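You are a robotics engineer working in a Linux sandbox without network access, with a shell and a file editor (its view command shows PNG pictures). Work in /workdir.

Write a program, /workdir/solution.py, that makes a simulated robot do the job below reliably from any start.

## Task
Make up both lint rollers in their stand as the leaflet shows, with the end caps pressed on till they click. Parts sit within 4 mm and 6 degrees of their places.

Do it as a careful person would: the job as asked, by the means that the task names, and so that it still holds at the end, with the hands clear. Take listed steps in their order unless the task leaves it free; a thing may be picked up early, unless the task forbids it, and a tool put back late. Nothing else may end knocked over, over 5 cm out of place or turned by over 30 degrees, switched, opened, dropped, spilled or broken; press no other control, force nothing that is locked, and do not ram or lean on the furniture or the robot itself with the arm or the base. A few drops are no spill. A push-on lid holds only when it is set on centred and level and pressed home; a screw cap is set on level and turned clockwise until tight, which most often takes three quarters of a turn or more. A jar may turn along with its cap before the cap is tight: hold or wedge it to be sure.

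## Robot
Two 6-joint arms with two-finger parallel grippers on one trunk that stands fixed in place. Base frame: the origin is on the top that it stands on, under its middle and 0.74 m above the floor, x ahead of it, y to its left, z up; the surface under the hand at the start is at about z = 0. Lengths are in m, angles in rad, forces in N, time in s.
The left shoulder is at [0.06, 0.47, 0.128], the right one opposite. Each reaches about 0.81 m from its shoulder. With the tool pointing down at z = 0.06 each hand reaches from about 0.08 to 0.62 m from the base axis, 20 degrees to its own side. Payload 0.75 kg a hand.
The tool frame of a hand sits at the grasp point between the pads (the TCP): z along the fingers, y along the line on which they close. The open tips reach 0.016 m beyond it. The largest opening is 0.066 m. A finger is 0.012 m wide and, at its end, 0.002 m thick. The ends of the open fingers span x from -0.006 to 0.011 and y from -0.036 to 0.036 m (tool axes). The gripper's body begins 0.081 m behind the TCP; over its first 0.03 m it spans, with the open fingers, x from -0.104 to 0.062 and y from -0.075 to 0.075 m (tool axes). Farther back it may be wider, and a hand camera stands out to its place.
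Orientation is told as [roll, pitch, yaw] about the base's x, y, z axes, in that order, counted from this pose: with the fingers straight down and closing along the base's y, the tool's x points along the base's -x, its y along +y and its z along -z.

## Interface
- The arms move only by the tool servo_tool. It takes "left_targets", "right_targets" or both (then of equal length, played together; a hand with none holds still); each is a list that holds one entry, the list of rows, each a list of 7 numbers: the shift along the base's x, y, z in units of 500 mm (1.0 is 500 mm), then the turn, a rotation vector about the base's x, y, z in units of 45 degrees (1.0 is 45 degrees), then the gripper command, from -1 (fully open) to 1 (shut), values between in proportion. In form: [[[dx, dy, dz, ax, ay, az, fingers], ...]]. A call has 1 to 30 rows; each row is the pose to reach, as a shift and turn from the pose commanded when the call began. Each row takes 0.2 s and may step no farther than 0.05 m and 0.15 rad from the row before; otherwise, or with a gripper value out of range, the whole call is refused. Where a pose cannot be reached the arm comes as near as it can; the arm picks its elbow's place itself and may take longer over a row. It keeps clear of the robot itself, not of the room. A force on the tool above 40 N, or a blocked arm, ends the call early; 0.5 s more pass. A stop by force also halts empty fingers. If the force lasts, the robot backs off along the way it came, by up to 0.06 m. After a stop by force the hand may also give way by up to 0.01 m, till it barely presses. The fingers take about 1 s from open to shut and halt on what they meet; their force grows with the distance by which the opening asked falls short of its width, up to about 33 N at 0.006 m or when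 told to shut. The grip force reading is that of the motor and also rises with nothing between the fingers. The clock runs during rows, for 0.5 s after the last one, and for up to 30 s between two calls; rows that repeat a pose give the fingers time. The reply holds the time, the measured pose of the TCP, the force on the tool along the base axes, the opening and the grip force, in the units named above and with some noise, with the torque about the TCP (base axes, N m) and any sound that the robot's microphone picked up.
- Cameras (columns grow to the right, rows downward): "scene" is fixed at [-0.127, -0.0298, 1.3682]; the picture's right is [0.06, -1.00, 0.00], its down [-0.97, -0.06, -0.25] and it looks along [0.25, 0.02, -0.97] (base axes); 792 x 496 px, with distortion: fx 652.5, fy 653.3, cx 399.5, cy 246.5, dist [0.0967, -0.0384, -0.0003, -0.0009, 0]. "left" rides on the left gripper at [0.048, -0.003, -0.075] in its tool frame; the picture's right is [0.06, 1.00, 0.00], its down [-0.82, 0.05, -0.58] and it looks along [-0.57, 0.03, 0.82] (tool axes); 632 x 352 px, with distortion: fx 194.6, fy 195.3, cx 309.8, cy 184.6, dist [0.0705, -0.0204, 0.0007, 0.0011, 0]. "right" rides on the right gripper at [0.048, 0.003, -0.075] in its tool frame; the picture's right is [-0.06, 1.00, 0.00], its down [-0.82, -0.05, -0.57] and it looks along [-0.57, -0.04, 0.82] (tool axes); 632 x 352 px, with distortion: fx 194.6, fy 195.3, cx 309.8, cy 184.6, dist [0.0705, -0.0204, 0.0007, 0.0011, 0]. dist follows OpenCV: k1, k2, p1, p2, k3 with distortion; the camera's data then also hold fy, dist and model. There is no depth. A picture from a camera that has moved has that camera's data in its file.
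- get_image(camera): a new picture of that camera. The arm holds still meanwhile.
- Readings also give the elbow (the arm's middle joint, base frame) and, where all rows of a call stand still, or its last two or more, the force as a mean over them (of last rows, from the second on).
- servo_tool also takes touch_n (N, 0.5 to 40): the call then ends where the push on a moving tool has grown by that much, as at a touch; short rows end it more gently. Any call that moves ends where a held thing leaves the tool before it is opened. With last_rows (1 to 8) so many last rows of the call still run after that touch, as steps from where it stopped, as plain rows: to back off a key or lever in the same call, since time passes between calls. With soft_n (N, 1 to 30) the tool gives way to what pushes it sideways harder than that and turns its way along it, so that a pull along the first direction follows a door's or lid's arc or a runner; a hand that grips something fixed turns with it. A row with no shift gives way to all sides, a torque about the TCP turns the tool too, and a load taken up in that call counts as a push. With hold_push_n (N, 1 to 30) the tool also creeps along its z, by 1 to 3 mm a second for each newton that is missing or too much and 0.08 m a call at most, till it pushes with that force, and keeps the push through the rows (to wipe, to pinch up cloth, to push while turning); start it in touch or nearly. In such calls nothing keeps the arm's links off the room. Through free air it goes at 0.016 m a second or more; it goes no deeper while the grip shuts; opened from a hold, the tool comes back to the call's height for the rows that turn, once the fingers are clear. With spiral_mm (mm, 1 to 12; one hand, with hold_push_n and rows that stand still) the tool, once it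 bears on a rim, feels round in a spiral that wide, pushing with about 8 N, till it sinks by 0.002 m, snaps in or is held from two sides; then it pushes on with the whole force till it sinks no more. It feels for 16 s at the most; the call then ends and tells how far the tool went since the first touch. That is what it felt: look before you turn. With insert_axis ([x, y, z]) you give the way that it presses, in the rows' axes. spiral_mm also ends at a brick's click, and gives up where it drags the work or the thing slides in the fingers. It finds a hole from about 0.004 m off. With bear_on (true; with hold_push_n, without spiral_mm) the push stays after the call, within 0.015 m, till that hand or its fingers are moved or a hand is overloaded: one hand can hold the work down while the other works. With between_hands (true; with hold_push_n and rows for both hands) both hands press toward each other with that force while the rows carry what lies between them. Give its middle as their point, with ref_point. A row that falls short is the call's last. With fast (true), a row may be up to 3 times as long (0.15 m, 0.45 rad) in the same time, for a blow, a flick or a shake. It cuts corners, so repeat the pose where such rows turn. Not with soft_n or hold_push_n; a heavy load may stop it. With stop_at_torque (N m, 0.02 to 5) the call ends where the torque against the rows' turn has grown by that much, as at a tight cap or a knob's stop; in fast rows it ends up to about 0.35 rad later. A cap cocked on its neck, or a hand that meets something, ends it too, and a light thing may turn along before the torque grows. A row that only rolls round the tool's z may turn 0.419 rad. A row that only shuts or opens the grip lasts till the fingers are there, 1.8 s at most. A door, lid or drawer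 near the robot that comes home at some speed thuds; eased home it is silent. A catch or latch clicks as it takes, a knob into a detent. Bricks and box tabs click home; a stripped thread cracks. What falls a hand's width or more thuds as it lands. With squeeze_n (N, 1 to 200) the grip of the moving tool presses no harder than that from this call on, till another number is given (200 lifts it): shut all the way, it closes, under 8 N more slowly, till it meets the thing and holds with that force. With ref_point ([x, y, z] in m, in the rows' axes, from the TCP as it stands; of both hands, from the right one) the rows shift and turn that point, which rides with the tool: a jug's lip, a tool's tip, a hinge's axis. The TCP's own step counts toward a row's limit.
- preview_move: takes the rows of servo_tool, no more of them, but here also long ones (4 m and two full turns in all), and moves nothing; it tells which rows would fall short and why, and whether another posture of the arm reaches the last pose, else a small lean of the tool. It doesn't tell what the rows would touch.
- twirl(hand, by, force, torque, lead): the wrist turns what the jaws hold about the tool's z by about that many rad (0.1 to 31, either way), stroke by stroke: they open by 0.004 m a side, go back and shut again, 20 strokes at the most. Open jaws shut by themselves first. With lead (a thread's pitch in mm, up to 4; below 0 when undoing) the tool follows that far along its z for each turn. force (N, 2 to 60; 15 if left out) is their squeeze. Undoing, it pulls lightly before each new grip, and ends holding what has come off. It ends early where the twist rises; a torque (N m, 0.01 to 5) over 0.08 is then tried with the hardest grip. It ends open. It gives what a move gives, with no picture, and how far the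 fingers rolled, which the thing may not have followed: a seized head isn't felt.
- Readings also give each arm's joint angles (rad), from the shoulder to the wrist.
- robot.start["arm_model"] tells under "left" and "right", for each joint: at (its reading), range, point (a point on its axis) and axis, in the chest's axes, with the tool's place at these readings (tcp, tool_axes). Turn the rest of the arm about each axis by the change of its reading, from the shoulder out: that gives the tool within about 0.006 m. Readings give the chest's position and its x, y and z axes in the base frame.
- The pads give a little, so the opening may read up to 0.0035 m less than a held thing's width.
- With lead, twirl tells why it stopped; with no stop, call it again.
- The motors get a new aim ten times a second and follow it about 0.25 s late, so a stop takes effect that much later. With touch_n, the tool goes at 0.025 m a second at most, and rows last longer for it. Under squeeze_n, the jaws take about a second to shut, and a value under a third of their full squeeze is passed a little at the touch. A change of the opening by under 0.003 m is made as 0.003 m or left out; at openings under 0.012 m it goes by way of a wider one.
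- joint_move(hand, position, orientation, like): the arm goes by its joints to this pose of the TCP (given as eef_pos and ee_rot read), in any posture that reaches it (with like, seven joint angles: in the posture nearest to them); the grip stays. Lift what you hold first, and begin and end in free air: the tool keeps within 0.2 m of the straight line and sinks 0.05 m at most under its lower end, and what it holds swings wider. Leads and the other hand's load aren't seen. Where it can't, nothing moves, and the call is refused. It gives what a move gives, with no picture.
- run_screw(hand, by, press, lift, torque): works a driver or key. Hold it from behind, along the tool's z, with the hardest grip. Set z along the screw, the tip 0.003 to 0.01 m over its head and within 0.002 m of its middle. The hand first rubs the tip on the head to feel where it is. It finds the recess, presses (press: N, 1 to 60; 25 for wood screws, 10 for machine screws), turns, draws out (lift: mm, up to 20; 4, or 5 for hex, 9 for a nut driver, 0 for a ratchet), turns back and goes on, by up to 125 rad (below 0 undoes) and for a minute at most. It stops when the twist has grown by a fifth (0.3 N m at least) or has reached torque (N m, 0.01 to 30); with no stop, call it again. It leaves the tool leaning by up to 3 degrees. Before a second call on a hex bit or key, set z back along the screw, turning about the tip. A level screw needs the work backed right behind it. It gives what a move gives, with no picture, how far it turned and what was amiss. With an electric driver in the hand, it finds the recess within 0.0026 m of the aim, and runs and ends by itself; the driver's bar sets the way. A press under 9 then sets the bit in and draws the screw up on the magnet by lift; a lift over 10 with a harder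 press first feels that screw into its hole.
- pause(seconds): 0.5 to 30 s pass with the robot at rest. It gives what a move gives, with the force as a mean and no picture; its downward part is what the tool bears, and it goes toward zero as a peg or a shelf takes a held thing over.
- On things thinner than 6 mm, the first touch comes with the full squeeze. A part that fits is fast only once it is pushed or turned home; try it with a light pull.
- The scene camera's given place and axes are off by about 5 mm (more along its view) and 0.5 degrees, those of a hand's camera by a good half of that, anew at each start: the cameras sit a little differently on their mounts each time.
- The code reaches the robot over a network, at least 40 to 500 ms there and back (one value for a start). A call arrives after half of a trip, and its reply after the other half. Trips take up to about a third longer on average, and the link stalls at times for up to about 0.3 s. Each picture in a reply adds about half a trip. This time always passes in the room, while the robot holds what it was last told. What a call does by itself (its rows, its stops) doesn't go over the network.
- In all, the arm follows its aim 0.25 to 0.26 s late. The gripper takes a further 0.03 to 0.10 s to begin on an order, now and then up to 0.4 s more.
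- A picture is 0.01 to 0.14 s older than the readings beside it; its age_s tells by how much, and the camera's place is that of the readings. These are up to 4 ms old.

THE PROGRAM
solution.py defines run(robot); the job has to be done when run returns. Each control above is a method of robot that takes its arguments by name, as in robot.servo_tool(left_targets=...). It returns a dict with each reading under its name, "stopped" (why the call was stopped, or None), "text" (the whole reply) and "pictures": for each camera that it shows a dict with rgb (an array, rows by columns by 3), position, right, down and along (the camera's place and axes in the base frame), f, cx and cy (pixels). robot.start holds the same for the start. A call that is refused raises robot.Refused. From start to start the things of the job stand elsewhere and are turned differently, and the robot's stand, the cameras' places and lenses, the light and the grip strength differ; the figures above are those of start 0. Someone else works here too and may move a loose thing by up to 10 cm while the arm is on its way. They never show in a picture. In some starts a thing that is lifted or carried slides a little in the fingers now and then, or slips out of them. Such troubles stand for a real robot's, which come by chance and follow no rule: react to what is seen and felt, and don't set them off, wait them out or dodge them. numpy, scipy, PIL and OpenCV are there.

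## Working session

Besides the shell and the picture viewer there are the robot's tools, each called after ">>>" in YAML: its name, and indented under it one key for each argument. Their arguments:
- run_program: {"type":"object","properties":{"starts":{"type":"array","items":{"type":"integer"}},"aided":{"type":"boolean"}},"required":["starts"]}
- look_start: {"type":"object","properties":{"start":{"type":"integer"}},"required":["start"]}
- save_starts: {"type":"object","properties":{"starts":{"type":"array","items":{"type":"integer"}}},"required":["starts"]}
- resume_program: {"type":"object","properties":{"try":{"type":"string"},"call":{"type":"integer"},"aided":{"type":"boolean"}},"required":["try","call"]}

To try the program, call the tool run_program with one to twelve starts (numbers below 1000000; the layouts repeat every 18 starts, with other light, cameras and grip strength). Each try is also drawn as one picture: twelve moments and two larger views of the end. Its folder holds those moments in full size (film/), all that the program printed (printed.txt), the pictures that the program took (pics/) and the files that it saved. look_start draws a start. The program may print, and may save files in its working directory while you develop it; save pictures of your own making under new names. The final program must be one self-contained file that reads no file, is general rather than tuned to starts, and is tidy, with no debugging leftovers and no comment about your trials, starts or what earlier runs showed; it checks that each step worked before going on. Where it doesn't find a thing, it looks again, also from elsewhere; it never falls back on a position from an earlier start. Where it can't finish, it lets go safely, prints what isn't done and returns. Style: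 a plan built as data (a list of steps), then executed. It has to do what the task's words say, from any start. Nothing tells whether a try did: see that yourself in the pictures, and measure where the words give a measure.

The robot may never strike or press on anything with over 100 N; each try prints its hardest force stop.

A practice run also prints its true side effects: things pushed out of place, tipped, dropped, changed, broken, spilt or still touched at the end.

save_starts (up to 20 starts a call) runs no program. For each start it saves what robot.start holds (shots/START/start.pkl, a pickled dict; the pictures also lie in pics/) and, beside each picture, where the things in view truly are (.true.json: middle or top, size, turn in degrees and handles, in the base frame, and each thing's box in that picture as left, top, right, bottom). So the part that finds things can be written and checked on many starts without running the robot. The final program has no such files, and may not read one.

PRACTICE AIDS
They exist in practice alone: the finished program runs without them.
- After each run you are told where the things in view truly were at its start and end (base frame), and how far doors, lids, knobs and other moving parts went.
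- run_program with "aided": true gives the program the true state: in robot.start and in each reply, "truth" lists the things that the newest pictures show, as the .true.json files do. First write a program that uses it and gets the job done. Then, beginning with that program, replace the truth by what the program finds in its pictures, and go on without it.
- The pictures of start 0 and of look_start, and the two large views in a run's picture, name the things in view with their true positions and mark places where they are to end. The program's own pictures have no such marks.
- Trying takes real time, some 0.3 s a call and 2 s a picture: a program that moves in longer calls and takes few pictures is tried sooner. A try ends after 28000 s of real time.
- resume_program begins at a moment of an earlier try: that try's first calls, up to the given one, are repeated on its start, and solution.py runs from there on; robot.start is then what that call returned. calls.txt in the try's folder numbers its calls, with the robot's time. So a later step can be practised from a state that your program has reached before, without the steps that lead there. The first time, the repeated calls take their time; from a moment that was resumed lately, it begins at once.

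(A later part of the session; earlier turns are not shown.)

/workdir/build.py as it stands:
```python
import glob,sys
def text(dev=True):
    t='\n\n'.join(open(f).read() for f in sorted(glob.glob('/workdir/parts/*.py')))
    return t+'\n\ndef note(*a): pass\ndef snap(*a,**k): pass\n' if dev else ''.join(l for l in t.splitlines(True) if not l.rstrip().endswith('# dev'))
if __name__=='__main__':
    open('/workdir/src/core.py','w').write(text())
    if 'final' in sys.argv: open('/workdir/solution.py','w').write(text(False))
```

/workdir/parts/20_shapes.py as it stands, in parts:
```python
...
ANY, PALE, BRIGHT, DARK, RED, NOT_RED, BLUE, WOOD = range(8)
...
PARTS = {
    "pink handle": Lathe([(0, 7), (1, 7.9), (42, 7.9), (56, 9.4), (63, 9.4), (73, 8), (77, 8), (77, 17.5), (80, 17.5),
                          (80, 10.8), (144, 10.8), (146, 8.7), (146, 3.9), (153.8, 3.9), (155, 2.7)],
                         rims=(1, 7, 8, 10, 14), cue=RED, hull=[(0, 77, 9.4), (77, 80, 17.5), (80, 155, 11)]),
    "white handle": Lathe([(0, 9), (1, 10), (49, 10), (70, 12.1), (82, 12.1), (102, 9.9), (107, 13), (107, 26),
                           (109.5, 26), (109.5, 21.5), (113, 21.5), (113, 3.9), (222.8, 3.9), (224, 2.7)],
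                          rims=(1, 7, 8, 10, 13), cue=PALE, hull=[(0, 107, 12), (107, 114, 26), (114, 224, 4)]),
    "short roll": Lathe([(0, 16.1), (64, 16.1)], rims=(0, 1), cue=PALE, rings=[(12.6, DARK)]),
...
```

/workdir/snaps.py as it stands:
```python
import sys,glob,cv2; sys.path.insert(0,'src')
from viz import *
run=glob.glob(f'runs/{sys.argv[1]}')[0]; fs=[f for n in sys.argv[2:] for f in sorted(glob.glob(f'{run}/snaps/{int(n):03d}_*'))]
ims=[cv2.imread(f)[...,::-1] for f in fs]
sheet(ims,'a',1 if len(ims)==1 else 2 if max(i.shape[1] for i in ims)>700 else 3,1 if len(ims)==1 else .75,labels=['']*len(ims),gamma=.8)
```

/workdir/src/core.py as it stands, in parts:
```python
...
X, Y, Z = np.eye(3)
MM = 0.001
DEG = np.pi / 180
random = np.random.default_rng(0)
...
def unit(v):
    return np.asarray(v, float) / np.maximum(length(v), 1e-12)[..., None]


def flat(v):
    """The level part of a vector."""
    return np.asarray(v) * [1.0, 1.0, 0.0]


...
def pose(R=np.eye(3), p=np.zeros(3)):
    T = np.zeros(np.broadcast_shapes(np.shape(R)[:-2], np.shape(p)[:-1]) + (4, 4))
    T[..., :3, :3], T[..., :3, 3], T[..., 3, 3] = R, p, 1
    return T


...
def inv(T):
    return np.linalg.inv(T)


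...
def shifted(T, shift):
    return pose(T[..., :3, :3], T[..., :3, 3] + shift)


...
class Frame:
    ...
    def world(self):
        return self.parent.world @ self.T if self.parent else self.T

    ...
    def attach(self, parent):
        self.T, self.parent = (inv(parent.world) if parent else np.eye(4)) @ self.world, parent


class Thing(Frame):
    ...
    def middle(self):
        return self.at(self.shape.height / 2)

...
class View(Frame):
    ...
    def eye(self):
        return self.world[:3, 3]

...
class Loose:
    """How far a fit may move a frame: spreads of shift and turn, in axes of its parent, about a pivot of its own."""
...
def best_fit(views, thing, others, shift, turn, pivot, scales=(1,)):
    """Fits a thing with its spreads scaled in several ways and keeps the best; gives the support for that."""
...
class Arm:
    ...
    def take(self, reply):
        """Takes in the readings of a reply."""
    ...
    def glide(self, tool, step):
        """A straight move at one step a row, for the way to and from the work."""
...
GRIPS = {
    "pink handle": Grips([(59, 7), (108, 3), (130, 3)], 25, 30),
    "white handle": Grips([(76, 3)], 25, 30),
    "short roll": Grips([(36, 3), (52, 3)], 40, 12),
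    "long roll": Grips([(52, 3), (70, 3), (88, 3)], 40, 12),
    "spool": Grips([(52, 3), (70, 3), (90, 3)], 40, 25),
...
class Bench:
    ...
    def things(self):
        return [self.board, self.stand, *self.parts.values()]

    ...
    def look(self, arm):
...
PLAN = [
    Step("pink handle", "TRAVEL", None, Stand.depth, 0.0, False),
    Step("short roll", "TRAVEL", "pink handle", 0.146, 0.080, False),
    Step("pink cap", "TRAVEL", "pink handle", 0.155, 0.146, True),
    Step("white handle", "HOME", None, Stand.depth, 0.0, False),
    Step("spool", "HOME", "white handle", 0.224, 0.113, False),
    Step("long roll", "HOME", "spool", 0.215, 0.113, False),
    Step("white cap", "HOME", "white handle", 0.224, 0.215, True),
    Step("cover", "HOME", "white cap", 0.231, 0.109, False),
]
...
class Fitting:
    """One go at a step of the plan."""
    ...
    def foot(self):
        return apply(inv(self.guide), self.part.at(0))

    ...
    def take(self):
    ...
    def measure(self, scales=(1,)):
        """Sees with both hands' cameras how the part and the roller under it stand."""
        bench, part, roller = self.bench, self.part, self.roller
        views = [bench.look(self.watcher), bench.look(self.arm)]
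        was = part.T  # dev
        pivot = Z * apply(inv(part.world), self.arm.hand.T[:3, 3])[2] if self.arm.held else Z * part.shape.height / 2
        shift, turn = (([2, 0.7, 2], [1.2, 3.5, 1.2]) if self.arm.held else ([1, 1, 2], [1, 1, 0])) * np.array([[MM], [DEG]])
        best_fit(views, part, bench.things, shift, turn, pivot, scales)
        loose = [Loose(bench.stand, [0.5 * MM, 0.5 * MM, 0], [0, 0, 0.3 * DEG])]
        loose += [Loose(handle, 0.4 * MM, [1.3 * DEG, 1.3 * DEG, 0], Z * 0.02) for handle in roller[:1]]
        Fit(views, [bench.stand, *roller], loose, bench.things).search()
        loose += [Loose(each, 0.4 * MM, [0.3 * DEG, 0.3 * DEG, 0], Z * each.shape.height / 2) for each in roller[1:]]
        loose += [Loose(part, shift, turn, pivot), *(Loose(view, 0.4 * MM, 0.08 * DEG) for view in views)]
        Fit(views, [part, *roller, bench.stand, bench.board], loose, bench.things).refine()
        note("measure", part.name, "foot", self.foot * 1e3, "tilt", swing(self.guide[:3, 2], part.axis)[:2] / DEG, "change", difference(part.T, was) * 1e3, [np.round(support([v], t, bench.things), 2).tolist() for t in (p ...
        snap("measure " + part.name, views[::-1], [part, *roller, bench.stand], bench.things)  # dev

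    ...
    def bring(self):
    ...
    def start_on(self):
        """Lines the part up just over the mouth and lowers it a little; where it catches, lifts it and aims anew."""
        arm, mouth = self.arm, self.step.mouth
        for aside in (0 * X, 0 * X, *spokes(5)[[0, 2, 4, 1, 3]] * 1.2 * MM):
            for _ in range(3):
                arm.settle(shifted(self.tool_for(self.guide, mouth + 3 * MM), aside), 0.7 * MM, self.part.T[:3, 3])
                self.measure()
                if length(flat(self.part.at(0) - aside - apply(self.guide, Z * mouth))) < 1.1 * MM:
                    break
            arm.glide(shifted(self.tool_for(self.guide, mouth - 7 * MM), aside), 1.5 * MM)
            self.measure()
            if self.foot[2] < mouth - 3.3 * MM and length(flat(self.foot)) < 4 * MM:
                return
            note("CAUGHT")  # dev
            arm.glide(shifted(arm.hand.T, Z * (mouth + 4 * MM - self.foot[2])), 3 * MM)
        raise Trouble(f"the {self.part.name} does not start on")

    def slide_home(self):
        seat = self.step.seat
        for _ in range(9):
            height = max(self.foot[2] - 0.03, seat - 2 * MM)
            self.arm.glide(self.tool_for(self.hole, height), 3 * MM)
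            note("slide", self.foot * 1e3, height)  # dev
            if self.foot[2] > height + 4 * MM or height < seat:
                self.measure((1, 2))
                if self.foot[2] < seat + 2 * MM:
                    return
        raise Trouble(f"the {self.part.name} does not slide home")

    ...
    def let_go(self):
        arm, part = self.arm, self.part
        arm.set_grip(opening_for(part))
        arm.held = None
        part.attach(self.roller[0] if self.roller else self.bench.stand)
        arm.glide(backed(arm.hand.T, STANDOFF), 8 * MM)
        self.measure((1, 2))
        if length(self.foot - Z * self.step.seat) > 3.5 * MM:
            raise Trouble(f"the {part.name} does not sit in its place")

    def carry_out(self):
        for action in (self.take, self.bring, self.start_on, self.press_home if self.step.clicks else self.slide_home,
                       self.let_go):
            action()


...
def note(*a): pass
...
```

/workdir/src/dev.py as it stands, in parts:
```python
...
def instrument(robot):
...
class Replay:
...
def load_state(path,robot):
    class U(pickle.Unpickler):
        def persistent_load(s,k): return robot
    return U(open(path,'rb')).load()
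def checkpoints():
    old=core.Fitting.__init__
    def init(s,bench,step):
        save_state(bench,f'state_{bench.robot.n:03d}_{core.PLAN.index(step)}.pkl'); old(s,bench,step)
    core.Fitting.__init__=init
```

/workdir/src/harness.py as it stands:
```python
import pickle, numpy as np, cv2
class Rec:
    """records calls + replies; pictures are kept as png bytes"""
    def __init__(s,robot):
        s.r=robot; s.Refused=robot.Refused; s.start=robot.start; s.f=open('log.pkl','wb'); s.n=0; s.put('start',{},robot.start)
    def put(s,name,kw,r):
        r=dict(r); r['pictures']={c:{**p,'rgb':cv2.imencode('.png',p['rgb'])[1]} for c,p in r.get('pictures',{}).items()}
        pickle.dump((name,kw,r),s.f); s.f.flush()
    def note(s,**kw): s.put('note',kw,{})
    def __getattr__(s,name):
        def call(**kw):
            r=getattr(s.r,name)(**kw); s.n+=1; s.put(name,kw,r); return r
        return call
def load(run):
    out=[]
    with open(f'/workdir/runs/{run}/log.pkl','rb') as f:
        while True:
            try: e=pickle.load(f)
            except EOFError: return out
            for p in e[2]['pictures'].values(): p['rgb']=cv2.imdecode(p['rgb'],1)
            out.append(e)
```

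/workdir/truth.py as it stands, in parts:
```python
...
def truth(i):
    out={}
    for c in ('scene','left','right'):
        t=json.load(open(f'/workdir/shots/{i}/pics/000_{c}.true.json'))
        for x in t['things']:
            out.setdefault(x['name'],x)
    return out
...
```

View /workdir/pics/a.png

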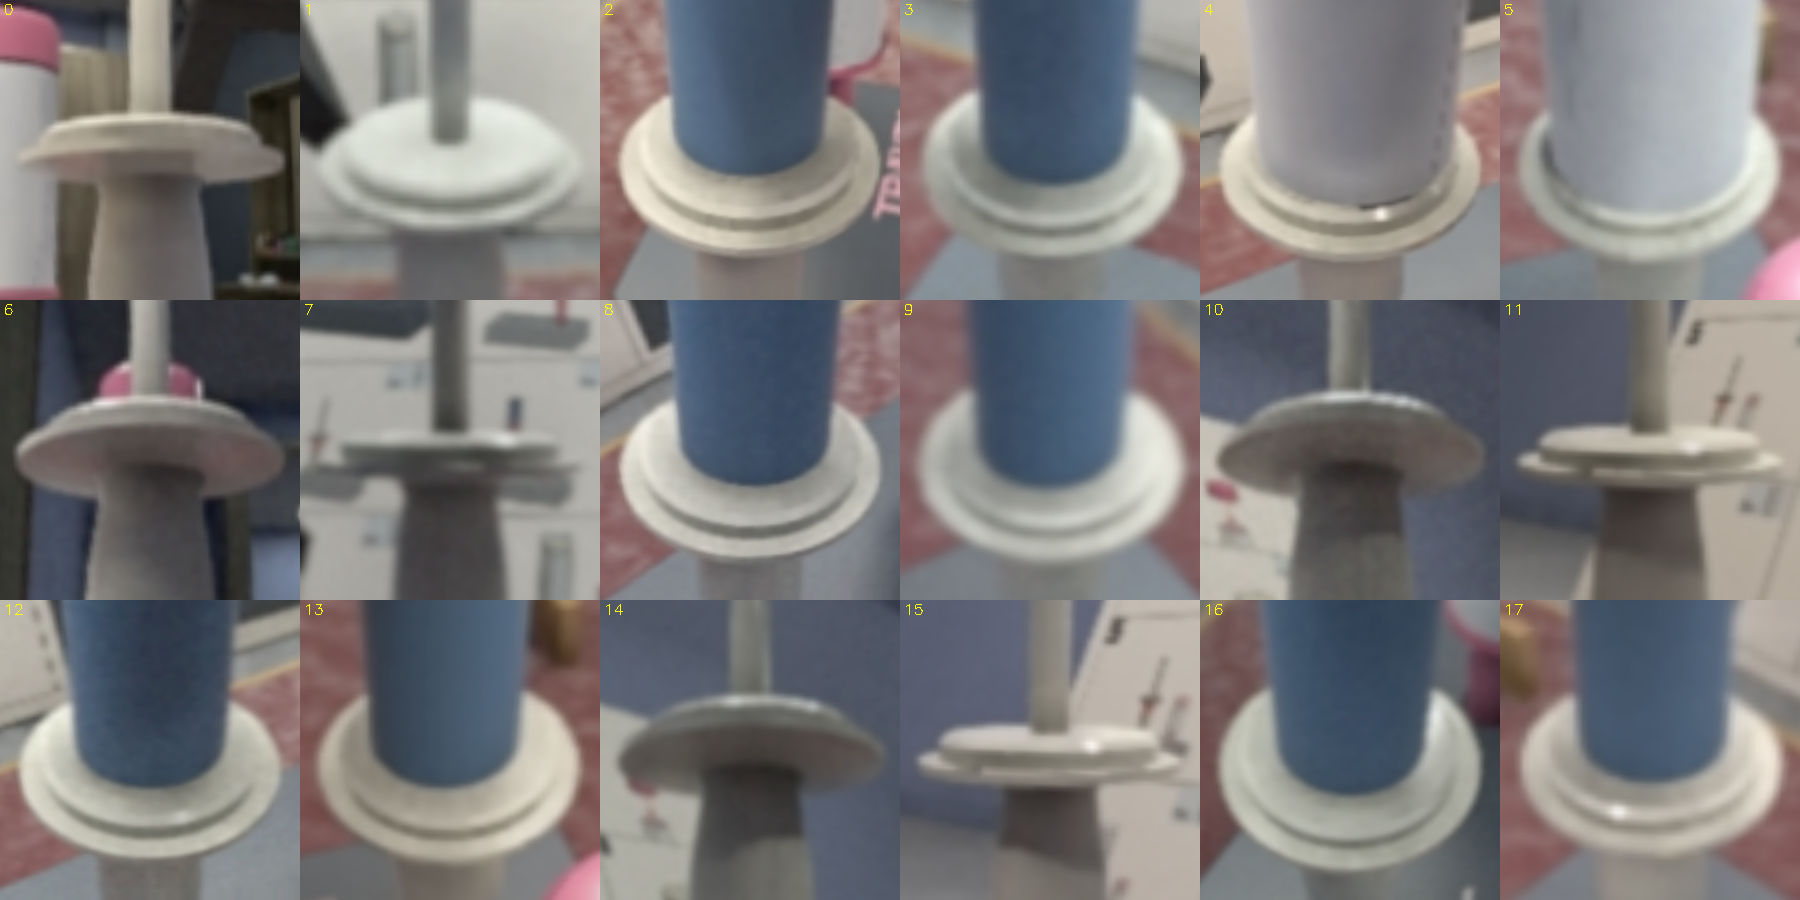

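```bash
cd /workdir && python3 - <<'E'
import re
def sub(f,a,b):
    s=open(f).read(); assert s.count(a)==1,(f,a,s.count(a)); open(f,'w').write(s.replace(a,b))
sub('parts/20_shapes.py','''(102, 9.9), (107, 13), (107, 26),
                           (109.5, 26), (109.5, 21.5), (113, 21.5), (113, 3.9), (222.8, 3.9), (224, 2.7)],
                          rims=(1, 7, 8, 10, 13), cue=PALE, hull=[(0, 107, 12), (107, 114, 26), (114, 224, 4)]),''','''(99, 9.8), (106, 10.8), (106, 26),
                           (108, 26), (108, 21.9), (112, 21.9), (112, 4), (222.8, 4), (224, 2.8)],
                          rims=(1, 7, 8, 10, 13), cue=PALE, hull=[(0, 106, 12), (106, 112, 26), (112, 224, 4)]),''')
sub('parts/80_work.py','0.224, 0.113, False','0.224, 0.112, False')
sub('parts/80_work.py','0.215, 0.113, False','0.214, 0.112, False')
sub('parts/80_work.py','0.231, 0.109, False','0.231, 0.108, False')
sub('parts/80_work.py','''        views = [bench.look(self.watcher), bench.look(self.arm)]
''','''        views = [bench.look(self.watcher), bench.look(self.arm)]
        views[1].attach(self.arm.hand)
''')
sub('parts/80_work.py','Loose(handle, 0.4 * MM, [1.3 * DEG, 1.3 * DEG, 0], Z * 0.02)','Loose(handle, LEVEL * 0.3 * MM, LEVEL * 1.3 * DEG, Z * 0.02)')
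sub('parts/80_work.py','Loose(each, 0.4 * MM, [0.3 * DEG, 0.3 * DEG, 0], Z','Loose(each, LEVEL * 0.3 * MM, LEVEL * 0.2 * DEG, Z')
sub('parts/80_work.py','*(Loose(view, 0.4 * MM, 0.08 * DEG) for view in views)]','*(Loose(frame, 0.8 * MM, 0.15 * DEG) for frame in (views[0], self.arm.hand))]')
sub('parts/80_work.py','''does not sit in its place")
''','''does not sit in its place")
        part.T = shifted(part.T, Z * (self.step.seat - self.foot[2]))
''')
sub('parts/80_work.py','mouth + 4 * MM - self.foot[2]','mouth + 7 * MM - self.foot[2]')
sub('parts/80_work.py','if self.foot[2] < seat + 2 * MM:','if self.foot[2] < seat + 2.5 * MM:')
sub('parts/10_geometry.py','MM = 0.001\n','LEVEL = X + Y\nMM = 0.001\n')
sub('parts/10_geometry.py','np.asarray(v) * [1.0, 1.0, 0.0]','np.asarray(v) * LEVEL')
E
python3 build.py
cat > src/ed.py <<'E'
def sub(f,a,b):
    f=f if '/' in f else __import__('glob').glob(f'/workdir/parts/{f}*')[0]
    s=open(f).read(); assert s.count(a)==1,(f,a,s.count(a)); open(f,'w').write(s.replace(a,b))
E
cat >> src/dev.py <<'E'
def resumed(robot,run,k):
    import glob
    robot=instrument(robot); b=load_state(sorted(glob.glob(f'/workdir/runs/{run}/state_*_{k}.pkl'))[0],robot)
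    for n,p in b.parts.items(): p.shape=PARTS[n]
    for s in core.PLAN[:k]: b.parts[s.part].T[2,3]=s.seat+(.008 if s.onto is None else 0)
    checkpoints(); return b
E
cat > solution.py <<'E'
import sys; sys.path.insert(0,'/workdir/src')
import dev, core
from core import *
def run(robot):
    b=dev.resumed(robot,'012_start0',5); GRIPS['long roll']=GRIPS['long roll']._replace(squeeze=4); GRIPS['cover']=GRIPS['cover']._replace(squeeze=6)
    try:
        f=Fitting(b,PLAN[5]); f.take(); f.bring(); arm=f.arm
        for k in range(6):
            f.start_on(); core.note('IN'); arm.glide(shifted(arm.hand.T, Z * (f.step.mouth + 7 * MM - f.foot[2])), 3 * MM)
        f.start_on(); f.slide_home(); f.let_go()
        for s in PLAN[6:]: Fitting(b,s).carry_out()
    except Trouble as e: print(e)
E
ls runs/012_start0/*.pkl
```

```text
runs/012_start0/log.pkl
runs/012_start0/state_041_0.pkl
runs/012_start0/state_082_1.pkl
runs/012_start0/state_143_2.pkl
runs/012_start0/state_178_3.pkl
runs/012_start0/state_217_4.pkl
runs/012_start0/state_262_5.pkl
```

>>> resume_program:
  try: "012_start0"
  call: 262
  aided: true

```text
start 0: the program ran to its end; ended at 565 s after 234 calls; force stops 0; side effects: none; picture: runs/013_start0/film.png
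truly, at the start (base frame, m): pink roller handle middle [0.262, -0.231, 0.03], turned -90.0 degrees; short sticky roll middle [0.17, -0.04, 0.04], turned 31.0 degrees; white roller handle middle [0.267, 0.169, 0.037], turned -90.0 degrees; blue spool middle [0.397, 0.306, 0.059], turned -71.0 degrees; long sticky roll middle [0.158, 0.263, 0.058], turned -158.0 degrees; clear roller cover middle [0.279, -0.32, 0.073], turned -107.0 degrees; pink end cap middle [0.166, 0.027, 0.016], turned -60.0 degrees; white end cap middle [0.215, 0.106, 0.016], turned -172.0 degrees; roller stand middle [0.265, -0.032, 0.031], turned -90.0 degrees; red felt board middle [0.265, -0.032, 0.019], turned -90.0 degrees; lint roller leaflet middle [0.522, -0.034, 0.133], turned -89.0 degrees
truly, at the end (base frame, m): pink roller handle middle [0.265, -0.077, 0.094], turned -35.0 degrees; short sticky roll middle [0.265, -0.077, 0.128], turned 30.0 degrees; white roller handle middle [0.265, 0.009, 0.128], turned -175.0 degrees; blue spool middle [0.265, 0.01, 0.179], turned -162.0 degrees; long sticky roll middle [0.264, 0.01, 0.178], turned 125.0 degrees; clear roller cover middle [0.264, 0.01, 0.188], turned -17.0 degrees; pink end cap middle [0.265, -0.077, 0.17], turned -60.0 degrees; white end cap middle [0.265, 0.009, 0.239], turned 173.0 degrees; roller stand middle [0.265, -0.032, 0.031], turned -90.0 degrees; red felt board middle [0.265, -0.032, 0.019], turned -90.0 degrees; lint roller leaflet middle [0.522, -0.034, 0.133], turned -89.0 degrees
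```

```bash
cd /workdir; grep -vE " look |vs truth (stand|white h|spool)" runs/013*/out.txt | cut -c1-190
```

```text
0 plan long roll left 1.78 slope 45.0 h 54.12 [-1.7  0.1  2.3  0.6  1.3 -2.5] [-1.3  0.   1.5  0.4  1.  -0.6]
4     servo left 313.4 F [0.5, -2.7, 1.5] open 0.0608 0.0  
8 sight long roll [ 0.2  0.7 -0. ] [-0. -0.  1.] 0.78 160
8       vs truth long roll [ 0.2  0.7 -0. ] true tilt 0 [0.008, 0.108]
9     servo left 320.6 F [0.7, 2.2, -5.3] open 0.0608 0.2  
10 sight long roll [-0.1  0.3  0.2] [-0.  0.  1.] 0.79 184
10       vs truth long roll [ 0.1  1.   0.1] true tilt 0 [0.008, 0.108]
12 at grip [-0.5  0.1  0.6  1.8  1.8  4.9]
13     servo left 325.5 F [0.1, -2.7, 0.4] open 0.0365 4.2  
14     servo left 328.9 F [0.7, -4.5, 1.4] open 0.0367 4.8  
23 measure long roll foot [   1.     3.1  235.4] tilt [ 0.8 -0.6] change [  0.2   1.6  -0.5 -12.    5.3  12.2] [[0.8, 81.0], [0.48, 138.0], [0.5, 117.0], [0.77, 2.0]] handle [-0.3 -0.2  0. ]
23       vs truth long roll [ 0.2  1.   1.4] true tilt 0 [0.25, 0.35]
32 measure long roll foot [  1.5  -0.7 217.7] tilt [-0.7  0.7] change [ -0.   -1.5   0.   11.3  -1.7 -11.4] [[0.83, 105.0], [0.45, 137.0], [0.54, 101.0], [0.0, 0.0]] handle [-0.3 -0.2  0. ] 
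32       vs truth long roll [-0.4 -0.1  1.7] true tilt 1 [0.231, 0.332]
37 measure long roll foot [ -1.    0.3 216.8] tilt [-0.4  0.3] change [-1.4  0.3  0.7  1.8  4.5 -1.8] [[0.84, 106.0], [0.5, 136.0], [0.53, 101.0], [0.0, 0.0]] handle [-0.2 -0.   0. ] [-0.2 -
37       vs truth long roll [-0.  -0.6  1.7] true tilt 0 [0.23, 0.331]
38     servo left 350.6 F [0.8, 0.4, -3.1] open 0.0367 4.8  
40 measure long roll foot [   0.7    0.   207.7] tilt [-0.6  0.1] change [ 0.  -0.1  0.1  0.1 -3.7 -0.1] [[0.82, 111.0], [0.5, 136.0], [0.53, 101.0], [0.0, 0.0]] handle [-0.  0.  0.] [-0.4 -
40       vs truth long roll [ 0.1 -0.7  1.7] true tilt 0 [0.221, 0.322]
40 IN
41     servo left 353.8 F [-2.4, 8.4, -8.2] open 0.0367 5.1  
45 measure long roll foot [ -0.4  -0.4 217.2] tilt [ 0. -0.] change [-0.3  0.1  0.1 -0.3  1.4  0.3] [[0.84, 108.0], [0.53, 136.0], [0.52, 101.0], [0.0, 0.0]] handle [-0.1 -0.   0. ] [-0.4 -0
45       vs truth long roll [-0.6 -0.7  2.2] true tilt 1 [0.231, 0.331]
46     servo left 359.2 F [1.0, 0.3, -2.2] open 0.0367 4.6  
48 measure long roll foot [  0.7  -0.  207. ] tilt [-0.2 -0.1] change [ 0.2 -0.1 -0.1  0.7  0.1 -0.7] [[0.83, 110.0], [0.54, 136.0], [0.51, 101.0], [0.0, 0.0]] handle [-0.2  0.   0. ] [-0.2 
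48       vs truth long roll [-0.4 -0.2  2. ] true tilt 0 [0.221, 0.321]
48 IN
49     servo left 362.7 F [2.1, -6.4, 5.8] open 0.0367 5.2  
54 measure long roll foot [  1.1  -1.6 216.1] tilt [ 0.6  0.1] change [ 0.1 -0.  -0.1  0.   5.8  0. ] [[0.84, 108.0], [0.53, 138.0], [0.52, 101.0], [0.0, 0.0]] handle [-0.2 -0.2 -0. ] [-0.  
54       vs truth long roll [ 0.  -0.9  2.1] true tilt 1 [0.23, 0.33]
63 measure long roll foot [  1.4  -0.4 217.8] tilt [ 0.1 -0.3] change [ 1.3 -0.1 -0.6 -3.2 -5.5  3.2] [[0.83, 110.0], [0.45, 138.0], [0.51, 102.0], [0.0, 0.0]] handle [-0.2 -0.3  0. ] [-0.2 
63       vs truth long roll [-0.7 -0.3  1.8] true tilt 0 [0.232, 0.332]
68 measure long roll foot [ -0.9   1.  217.4] tilt [-0.4  0. ] change [-0.8  0.1  0.4  1.  -0.1 -1. ] [[0.82, 108.0], [0.46, 139.0], [0.53, 102.0], [0.0, 0.0]] handle [-0.2 -0.2  0. ] [-0.2 
68       vs truth long roll [-0.5 -0.4  2.4] true tilt 0 [0.231, 0.332]
69     servo left 378.3 F [-0.3, 1.1, -3.4] open 0.0367 4.5  
71 measure long roll foot [  0.1  -0.4 207.8] tilt [ 0.1  0.5] change [-0.3 -0.   0.1  2.4  4.9 -2.4] [[0.82, 109.0], [0.52, 139.0], [0.51, 102.0], [0.0, 0.0]] handle [-0.2 -0.1  0. ] [-0.1 
71       vs truth long roll [-0.1 -0.1  1.8] true tilt 0 [0.222, 0.322]
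71 IN
72     servo left 381.6 F [-2.8, 8.1, -8.0] open 0.0367 4.8  
76 measure long roll foot [ -0.   -1.2 216.9] tilt [-0.4 -0.1] change [ 0.3 -0.  -0.1 -1.2 -2.   1.2] [[0.83, 110.0], [0.47, 139.0], [0.52, 102.0], [0.0, 0.0]] handle [-0.3 -0.  -0. ] [-0.1 
76       vs truth long roll [-0.5 -0.1  1.9] true tilt 1 [0.231, 0.331]
85 measure long roll foot [   1.     1.1  217. ] tilt [ 0.2 -0.1] change [ 0.9 -0.1 -0.4 -2.  -4.   2.1] [[0.83, 110.0], [0.46, 138.0], [0.54, 102.0], [0.0, 0.0]] handle [-0.2 -0.2  0. ] [-0
85       vs truth long roll [-0.7 -0.1  2. ] true tilt 0 [0.231, 0.331]
89 measure long roll foot [ -0.8  -0.8 217.1] tilt [-0.7  0.3] change [-1.1  0.1  0.6  3.2  4.  -3.3] [[0.84, 107.0], [0.49, 140.0], [0.54, 102.0], [0.0, 0.0]] handle [-0.2 -0.  -0. ] [-0.2 
89       vs truth long roll [ 0.1 -0.1  2.1] true tilt 1 [0.231, 0.331]
90     servo left 395.3 F [0.4, -0.4, -3.0] open 0.0367 4.8  
92 measure long roll foot [ -0.1  -0.  207. ] tilt [-0.1  0.2] change [-0.3  0.2  0.1 -0.3  0.7  0.3] [[0.83, 108.0], [0.52, 138.0], [0.53, 102.0], [0.0, 0.0]] handle [-0.1 -0.1  0. ] [-0.2 
92       vs truth long roll [-0.  -0.1  2. ] true tilt 0 [0.221, 0.321]
92 IN
93     servo left 398.4 F [1.0, 1.5, -1.6] open 0.0367 4.3  
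102 measure long roll foot [  0.4  -0.8 217.5] tilt [-0.1 -0.2] change [ 0.8 -0.1 -0.4 -1.6 -2.4  1.6] [[0.83, 110.0], [0.45, 139.0], [0.54, 102.0], [0.0, 0.0]] handle [-0.1 -0.1  0. ] [-0.2
102       vs truth long roll [-0.2 -0.4  2.5] true tilt 1 [0.231, 0.332]
103     servo left 408.3 F [1.8, -2.9, -1.7] open 0.0367 5.5  
105 measure long roll foot [   0.9    0.3  207.9] tilt [ 0. -0.] change [-0.7  0.1  0.3  1.4  3.2 -1.5] [[0.83, 109.0], [0.51, 138.0], [0.53, 102.0], [0.0, 0.0]] handle [-0. -0. -0.] [-0.1  
105       vs truth long roll [ 0.2 -0.8  1.9] true tilt 0 [0.222, 0.322]
105 IN
106     servo left 411.5 F [-1.1, 1.0, -2.8] open 0.0367 4.6  
110 measure long roll foot [  0.3  -0.4 217.5] tilt [-0.3 -0.2] change [-0.4  0.2  0.2 -0.9 -1.7  0.9] [[0.83, 108.0], [0.54, 139.0], [0.54, 102.0], [0.0, 0.0]] handle [-0.  0.  0.] [-0.2  0
110       vs truth long roll [-0.3 -0.   2.4] true tilt 0 [0.231, 0.331]
111     servo left 416.8 F [1.3, -0.9, -3.2] open 0.0367 4.7  
113 measure long roll foot [ -0.1   0.1 205.2] tilt [ 0.5  0.1] change [ 0.1  0.  -0.1 -0.1  1.6  0.1] [[0.84, 107.0], [0.56, 138.0], [0.52, 101.0], [0.0, 0.0]] handle [-0.  0.  0.] [-0.1  0
113       vs truth long roll [-0.4 -0.7  2.2] true tilt 0 [0.219, 0.319]
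113 IN
114     servo left 420.4 F [-0.9, 4.2, -7.3] open 0.0367 4.4  
119 measure long roll foot [ -1.6  -0.  216.7] tilt [-0.4 -0.1] change [-0.2  0.1  0.1 -0.8 -2.   0.8] [[0.82, 108.0], [0.54, 139.0], [0.54, 104.0], [0.0, 0.0]] handle [-0.1  0.1  0. ] [-0.2
119       vs truth long roll [-0.4 -0.8  2.7] true tilt 0 [0.23, 0.331]
123 measure long roll foot [  0.6  -1.2 216.4] tilt [-0.   0.5] change [ 0.8 -0.4 -0.4  2.   1.4 -2. ] [[0.85, 110.0], [0.48, 140.0], [0.56, 103.0], [0.0, 0.0]] handle [-0.  0.  0.] [-0.2  0
123       vs truth long roll [-0.6 -0.9  2.4] true tilt 0 [0.23, 0.33]
130 measure long roll foot [   0.1    0.3  216.2] tilt [ 0.1 -0.2] change [-0.2  0.1  0.1 -0.8 -1.1  0.8] [[0.83, 109.0], [0.47, 139.0], [0.55, 103.0], [0.0, 0.0]] handle [-0.1  0.   0. ] [-
130       vs truth long roll [ 0.  -0.1  2.2] true tilt 0 [0.23, 0.33]
131     servo left 433.3 F [-1.9, 8.5, -8.9] open 0.0367 5.0  
133 measure long roll foot [   0.1    0.5  208.6] tilt [ 0.4 -0.4] change [-0.6  0.3  0.4 -1.4 -1.3  1.5] [[0.82, 108.0], [0.57, 138.0], [0.52, 102.0], [0.0, 0.0]] handle [-0.1 -0.1  0. ] [-
133       vs truth long roll [-0.2 -0.5  2.6] true tilt 0 [0.222, 0.322]
134     servo left 437.9 F [1.1, -1.4, -0.4] open 0.0367 4.9  
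134 slide [ -0.1   1.6 179.4] 0.18
135     servo left 441.9 F [0.7, -6.5, 1.5] open 0.0367 5.2  
135 slide [ -0.3   1.4 149.6] 0.15
136     servo left 445.9 F [1.6, -4.1, 1.3] open 0.0367 5.2  
136 slide [ -0.    0.3 119.5] 0.12
137     servo left 448.6 F [0.1, 2.2, -2.7] open 0.0367 4.3  
137 slide [ -0.2   0.8 113.3] 0.11
139 measure long roll foot [ -2.1   0.6 113.9] tilt [ 0.8  0.2] change [  1.1   0.7  -2.1 -10.1   8.3  10.4] [[0.68, 107.0], [0.44, 141.0], [0.45, 112.0], [0.6, 127.0]] handle [ 0. -0.  0.] 
139       vs truth long roll [-0.7 -0.3  1.9] true tilt 0 [0.128, 0.228]
140     servo left 450.6 F [0.3, -1.4, 0.8] open 0.0608 0.0  
141     servo left 454.0 F [-0.6, 2.8, -1.9] open 0.0608 0.0  
143 measure long roll foot [ -2.    0.3 113.2] tilt [ 0.2  0.1] change [  0.7  -1.1  -0.5   0.2 -11.4  -0. ] [[0.6, 118.0], [0.64, 155.0], [0.53, 111.0], [0.62, 124.0]] handle [-0.1  0.   0.
143       vs truth long roll [-0.5  0.5  1.2] true tilt 0 [0.128, 0.228]
143 plan white cap left 1.39 slope 70.0 h 20.34 [-1.3  0.2  2.1  0.3  0.6 -0.7] [-1.2  0.3  1.1  0.   1.4 -0.1]
146     servo left 458.9 F [-1.0, 0.9, -1.4] open 0.0608 0.0  
148 sight white cap [-0.2 -0.1 -0.5] [ 0. -0.  1.] 0.79 124
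148       vs truth white cap [-0.2 -0.1 -0.5] true tilt 0 [0.008, 0.024]
149     servo left 463.8 F [0.7, -0.9, -4.5] open 0.0608 0.1  
150 sight white cap [-0.   0.4 -0. ] [ 0. -0.  1.] 0.77 156
150       vs truth white cap [-0.2  0.3 -0.5] true tilt 0 [0.008, 0.024]
152 at grip [ 0.8  1.2  0.7  1.5 -6.4  0.2]
153     servo left 467.1 F [-1.3, 2.0, -0.7] open 0.0377 32.6  
154     servo left 470.4 F [-1.7, 6.4, -4.1] open 0.0377 33.2  
163 measure white cap foot [   3.5    1.6  247.1] tilt [-0.1  0.1] change [-0.6  1.4 -0.7 -9.8  0.5  3.6] [[0.44, 61.0], [0.77, 99.0], [0.54, 95.0], [0.64, 66.0]] handle [-0.1 -0.1  0. ] [-0
163       vs truth white cap [-0.5  0.6  1.1] true tilt 1 [0.261, 0.278]
163       vs truth long roll [-0.1  0.8 -0. ] true tilt 0 [0.128, 0.228]
170 measure white cap foot [  0.2  -0.3 227.8] tilt [-0.4  0.3] change [ 0.  -0.1 -0.   4.   0.2 -1.5] [[0.47, 62.0], [0.83, 99.0], [0.59, 85.0], [0.72, 81.0]] handle [-0.1 -0.4  0. ] [-0.2 
170       vs truth white cap [-0.2 -0.4  0.8] true tilt 1 [0.242, 0.259]
170       vs truth long roll [-0.1  0.1 -0. ] true tilt 0 [0.128, 0.228]
171     servo left 488.2 F [-2.2, 4.7, -5.2] open 0.0377 32.9  
173 measure white cap foot [   0.2    0.3  218.9] tilt [-0.6 -0.3] change [-0.   0.  -0.  -3.  -2.2  1.1] [[0.57, 61.0], [0.84, 99.0], [0.59, 81.0], [0.7, 84.0]] handle [-0.  -0.4 -0. ] [-0.
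173       vs truth white cap [-0.3  0.1  0.9] true tilt 1 [0.233, 0.25]
173       vs truth long roll [ 0.1 -0.5 -0. ] true tilt 0 [0.128, 0.228]
174     servo left 491.5 F [2.7, -9.1, 3.0] open 0.0377 32.8  ['heard: snap']
176 measure white cap foot [ -0.8  -0.1 216.3] tilt [ 0.3  0.1] change [ 0.1  0.  -0.2 -0.2 11.1  0.1] [[0.59, 59.0], [0.84, 97.0], [0.57, 81.0], [0.7, 84.0]] handle [-0.1 -0.6  0. ] [ 0.3 -
176       vs truth white cap [-0.6 -0.4  1.3] true tilt 0 [0.231, 0.247]
176       vs truth long roll [-0.1 -1.6  0. ] true tilt 0 [0.128, 0.228]
177     servo left 493.6 F [0.5, -3.0, -1.7] open 0.0608 0.0  
178     servo left 496.8 F [4.1, -9.2, 6.2] open 0.0608 0.0  
180 measure white cap foot [ -0.6  -0.6 216.2] tilt [ 0.5  0.2] change [ 1.  -1.2  0.2 -6.8  4.1 -0. ] [[0.6, 84.0], [0.71, 124.0], [0.59, 81.0], [0.73, 69.0]] handle [-0.  -0.7 -0. ] [ 0.1 
180       vs truth white cap [-0.6  0.3  1.2] true tilt 0 [0.231, 0.247]
180       vs truth long roll [ 0.4 -0.5  0. ] true tilt 0 [0.128, 0.228]
180 plan cover right 2.0 slope 45.0 h 62.12 [ 1.2  0.   2.3 -0.8  1.2  2.4] [ 1.3  0.1  1.3 -0.4  1.1  0.6]
186 sight cover [ 0.9 -1.6  0.4] [ 0. -0.  1.] 0.32 240
186       vs truth cover [ 0.9 -1.6  0.4] true tilt 0 [0.008, 0.138]
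187     servo right 507.9 F [2.6, 0.4, -2.2] open 0.0659 0.0  
188 sight cover [-0.2  0.2 -0. ] [ 0. -0.  1.] 0.29 252
188       vs truth cover [ 0.6 -1.4  0.4] true tilt 0 [0.008, 0.138]
191 at grip [ 0.2 -0.7  0.1 -5.3  0.5 -3.6]
192     servo right 513.0 F [1.4, 1.6, -0.4] open 0.0491 3.5  
193     servo right 516.4 F [2.3, 6.9, 1.2] open 0.0491 3.8  
198     servo left 522.5 F [3.1, -1.6, -0.5] open 0.0657 0.2  
202 measure cover foot [ -1.5   0.2 251.7] tilt [ 1.9 -1.4] change [ -0.   -0.2   1.2  -3.  -36.3   2.9] [[0.62, 125.0], [0.38, 185.0], [0.62, 85.0], [0.0, 0.0]] handle [-0.1 -0.6  0. ] [ 0.
202       vs truth cover [-0.9 -1.   0.7] true tilt 2 [0.266, 0.398]
202       vs truth long roll [ 0.4 -0.6  0. ] true tilt 0 [0.128, 0.228]
202       vs truth white cap [-0.5 -0.1  0. ] true tilt 0 [0.231, 0.247]
212 measure cover foot [ -1.5  -0.6 234. ] tilt [ 0.1  0.4] change [ 0.   0.3  0.3 -1.7  1.8  1.6] [[0.54, 141.0], [0.38, 191.0], [0.61, 85.0], [0.0, 0.0]] handle [-0.2 -0.6  0. ] [ 0.2 -0.2
212       vs truth cover [-0.7 -0.3  0. ] true tilt 1 [0.249, 0.38]
212       vs truth long roll [ 0.3 -0.6  0. ] true tilt 0 [0.128, 0.228]
212       vs truth white cap [-0.5 -0.2  0. ] true tilt 0 [0.231, 0.247]
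221 measure cover foot [  0.2  -0.5 232.9] tilt [ 0.1  0.1] change [-0.   0.1  0.3 -0.2 -1.8  0.2] [[0.53, 144.0], [0.39, 191.0], [0.62, 85.0], [0.0, 0.0]] handle [-0.2 -0.6  0. ] [ 0.2 -0.1
221       vs truth cover [-0.5 -0.4 -0.1] true tilt 1 [0.248, 0.379]
221       vs truth long roll [ 0.2 -0.3  0. ] true tilt 0 [0.128, 0.228]
221       vs truth white cap [-0.6  0.3  0. ] true tilt 0 [0.231, 0.247]
222     servo right 542.6 F [2.8, 6.2, 0.6] open 0.0491 4.0  
224 measure cover foot [ -0.4   0.3 225.2] tilt [-0.1  0.1] change [ 0.2 -0.3 -0.6  2.   6.8 -1.9] [[0.52, 146.0], [0.38, 188.0], [0.62, 84.0], [0.0, 0.0]] handle [-0.2 -0.6  0. ] [ 0.2 -0.1
224       vs truth cover [-0.9 -0.3  0.2] true tilt 1 [0.24, 0.371]
224       vs truth long roll [ 0.2 -0.3  0. ] true tilt 0 [0.128, 0.228]
224       vs truth white cap [-0.5  0.3  0. ] true tilt 0 [0.231, 0.247]
225     servo right 547.2 F [2.6, 3.0, -1.4] open 0.0491 3.5  
225 slide [ -1.3   0.3 195.3] 0.2
226     servo right 551.2 F [1.7, 10.4, 4.5] open 0.0491 3.7  
226 slide [ -0.5   0.8 164.9] 0.17
227     servo right 555.4 F [0.9, 2.6, -0.1] open 0.0491 4.5  
227 slide [   0.5    0.2  135.1] 0.13
228     servo right 559.2 F [-0.5, 1.5, -1.8] open 0.0491 3.6  
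228 slide [ -1.4  -0.3 107.5] 0.11
230 measure cover foot [ -0.2  -0.4 106.8] tilt [-0.4  0.1] change [ 1.  -0.7 -0.5  8.2  8.6 -7.9] [[0.57, 121.0], [0.42, 113.0], [0.62, 84.0], [0.46, 98.0]] handle [-0.  -0.7  0. ] [-0.2  0
230       vs truth cover [-1.1  0.3 -0.2] true tilt 0 [0.123, 0.253]
230       vs truth long roll [-0.2 -0.4 -0. ] true tilt 0 [0.128, 0.228]
230       vs truth white cap [-1. -0. -0.] true tilt 0 [0.231, 0.247]
231     servo right 561.0 F [0.3, 6.6, 0.3] open 0.0659 0.1  
232     servo right 564.2 F [-3.0, -2.9, 0.3] open 0.0659 0.1  
234 measure cover foot [ -0.6  -0.1 107.2] tilt [-0.1 -0.1] change [-1.   0.4  0.2  6.9  4.5  0. ] [[0.56, 138.0], [0.44, 185.0], [0.62, 83.0], [0.48, 104.0]] handle [-0.1 -0.6 -0. ] [ 0.  -
234       vs truth cover [-0.5 -0.3  0.2] true tilt 0 [0.123, 0.253]
234       vs truth long roll [-0.5 -0.1  0. ] true tilt 0 [0.128, 0.228]
234       vs truth white cap [-1.1 -0.1 -0. ] true tilt 0 [0.231, 0.247]
```

```bash
cd /workdir && python3 snaps.py 013_start0 45 139 170 188 221 234
```

```text
(no output)
```

View /workdir/pics/a.png

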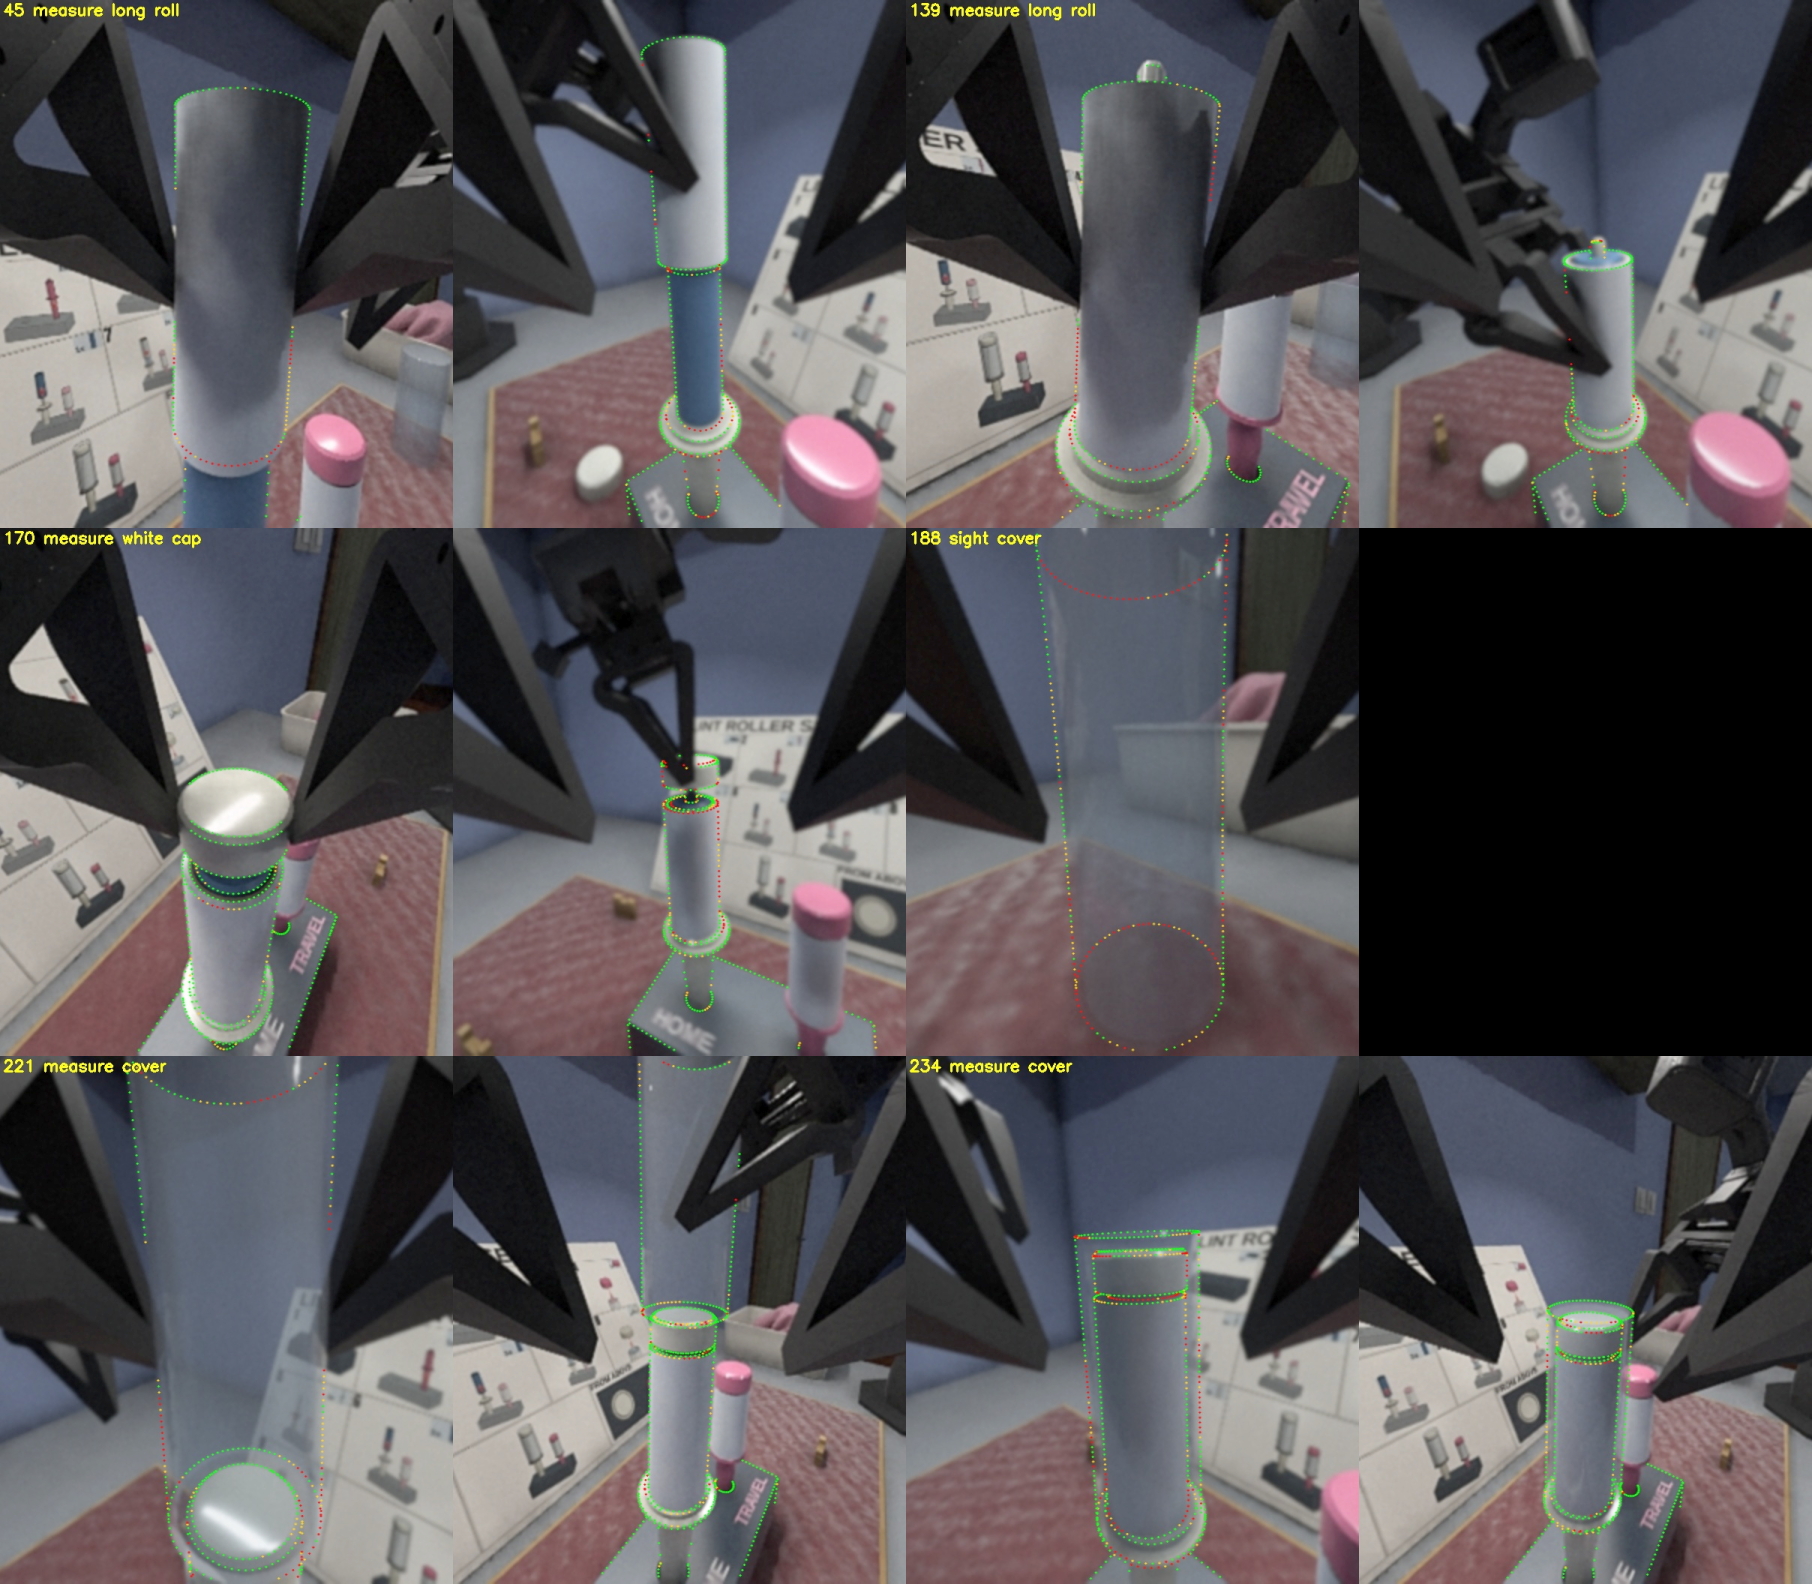

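```bash
cd /workdir && cp solution.py exp13.py && cat > t26.py <<'E'
import sys; sys.path.insert(0,'/workdir/src')
import dev, core, os, viz, shapefit, pickle, exp13
from core import *
os.makedirs('/tmp/rp',exist_ok=True); os.chdir('/tmp/rp')
oi=dev.instrument
np.set_printoptions(precision=2)
def inst(r):
    r=oi(r)
    def snap(tag,views,things,others):
        if r.n in (45,68,110):
            p=things[0]; y=unit(flat(inv(p.T)[:3,1])); x=np.cross(y,Z); st=random.bit_generator.state
            for sy in (1,.98,.96,.94):
                row=[]
                for sx in (1,1.02,1.04,1.06):
                    t=Thing(p.name,p.world@pose(np.eye(3)+(sy-1)*np.outer(y,y)+(sx-1)*np.outer(x,x)))
                    o=[k for k in others if k is not p]
                    s=best_fit(views,t,o,1.5*MM,1*DEG,Z*.05)
                    row.append('%.2f z%.1f'%(s[0],1e3*(t.middle[2]-r.truth['long sticky roll']['centre'][2])))
                print(r.n,sy,*row)
            random.bit_generator.state=st
    core.snap=snap
    return r
dev.instrument=inst; dev.checkpoints=lambda:0
try: exp13.run(dev.Replay('013_start0',112))
except SystemExit: pass
E
python3 t26.py
```

```text
45 1 0.67 z2.2 0.65 z2.1 0.58 z1.9 0.54 z1.5
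45 0.98 0.69 z2.3 0.69 z2.0 0.66 z1.8 0.64 z1.5
45 0.96 0.62 z2.3 0.63 z2.1 0.60 z1.9 0.62 z1.5
45 0.94 0.59 z2.2 0.59 z2.1 0.56 z1.9 0.56 z1.5
68 1 0.62 z2.4 0.61 z2.2 0.58 z2.0 0.56 z1.9
68 0.98 0.67 z2.4 0.67 z2.1 0.66 z1.9 0.62 z1.8
68 0.96 0.61 z2.4 0.64 z2.2 0.68 z1.9 0.68 z1.8
68 0.94 0.57 z2.5 0.56 z1.9 0.60 z1.9 0.58 z1.8
110 1 0.67 z2.4 0.63 z2.3 0.57 z2.0 0.52 z1.7
110 0.98 0.68 z2.5 0.68 z2.2 0.65 z2.0 0.63 z1.6
110 0.96 0.61 z2.5 0.60 z2.3 0.58 z2.0 0.60 z1.7
110 0.94 0.58 z2.4 0.59 z2.3 0.55 z2.2 0.54 z1.7
```

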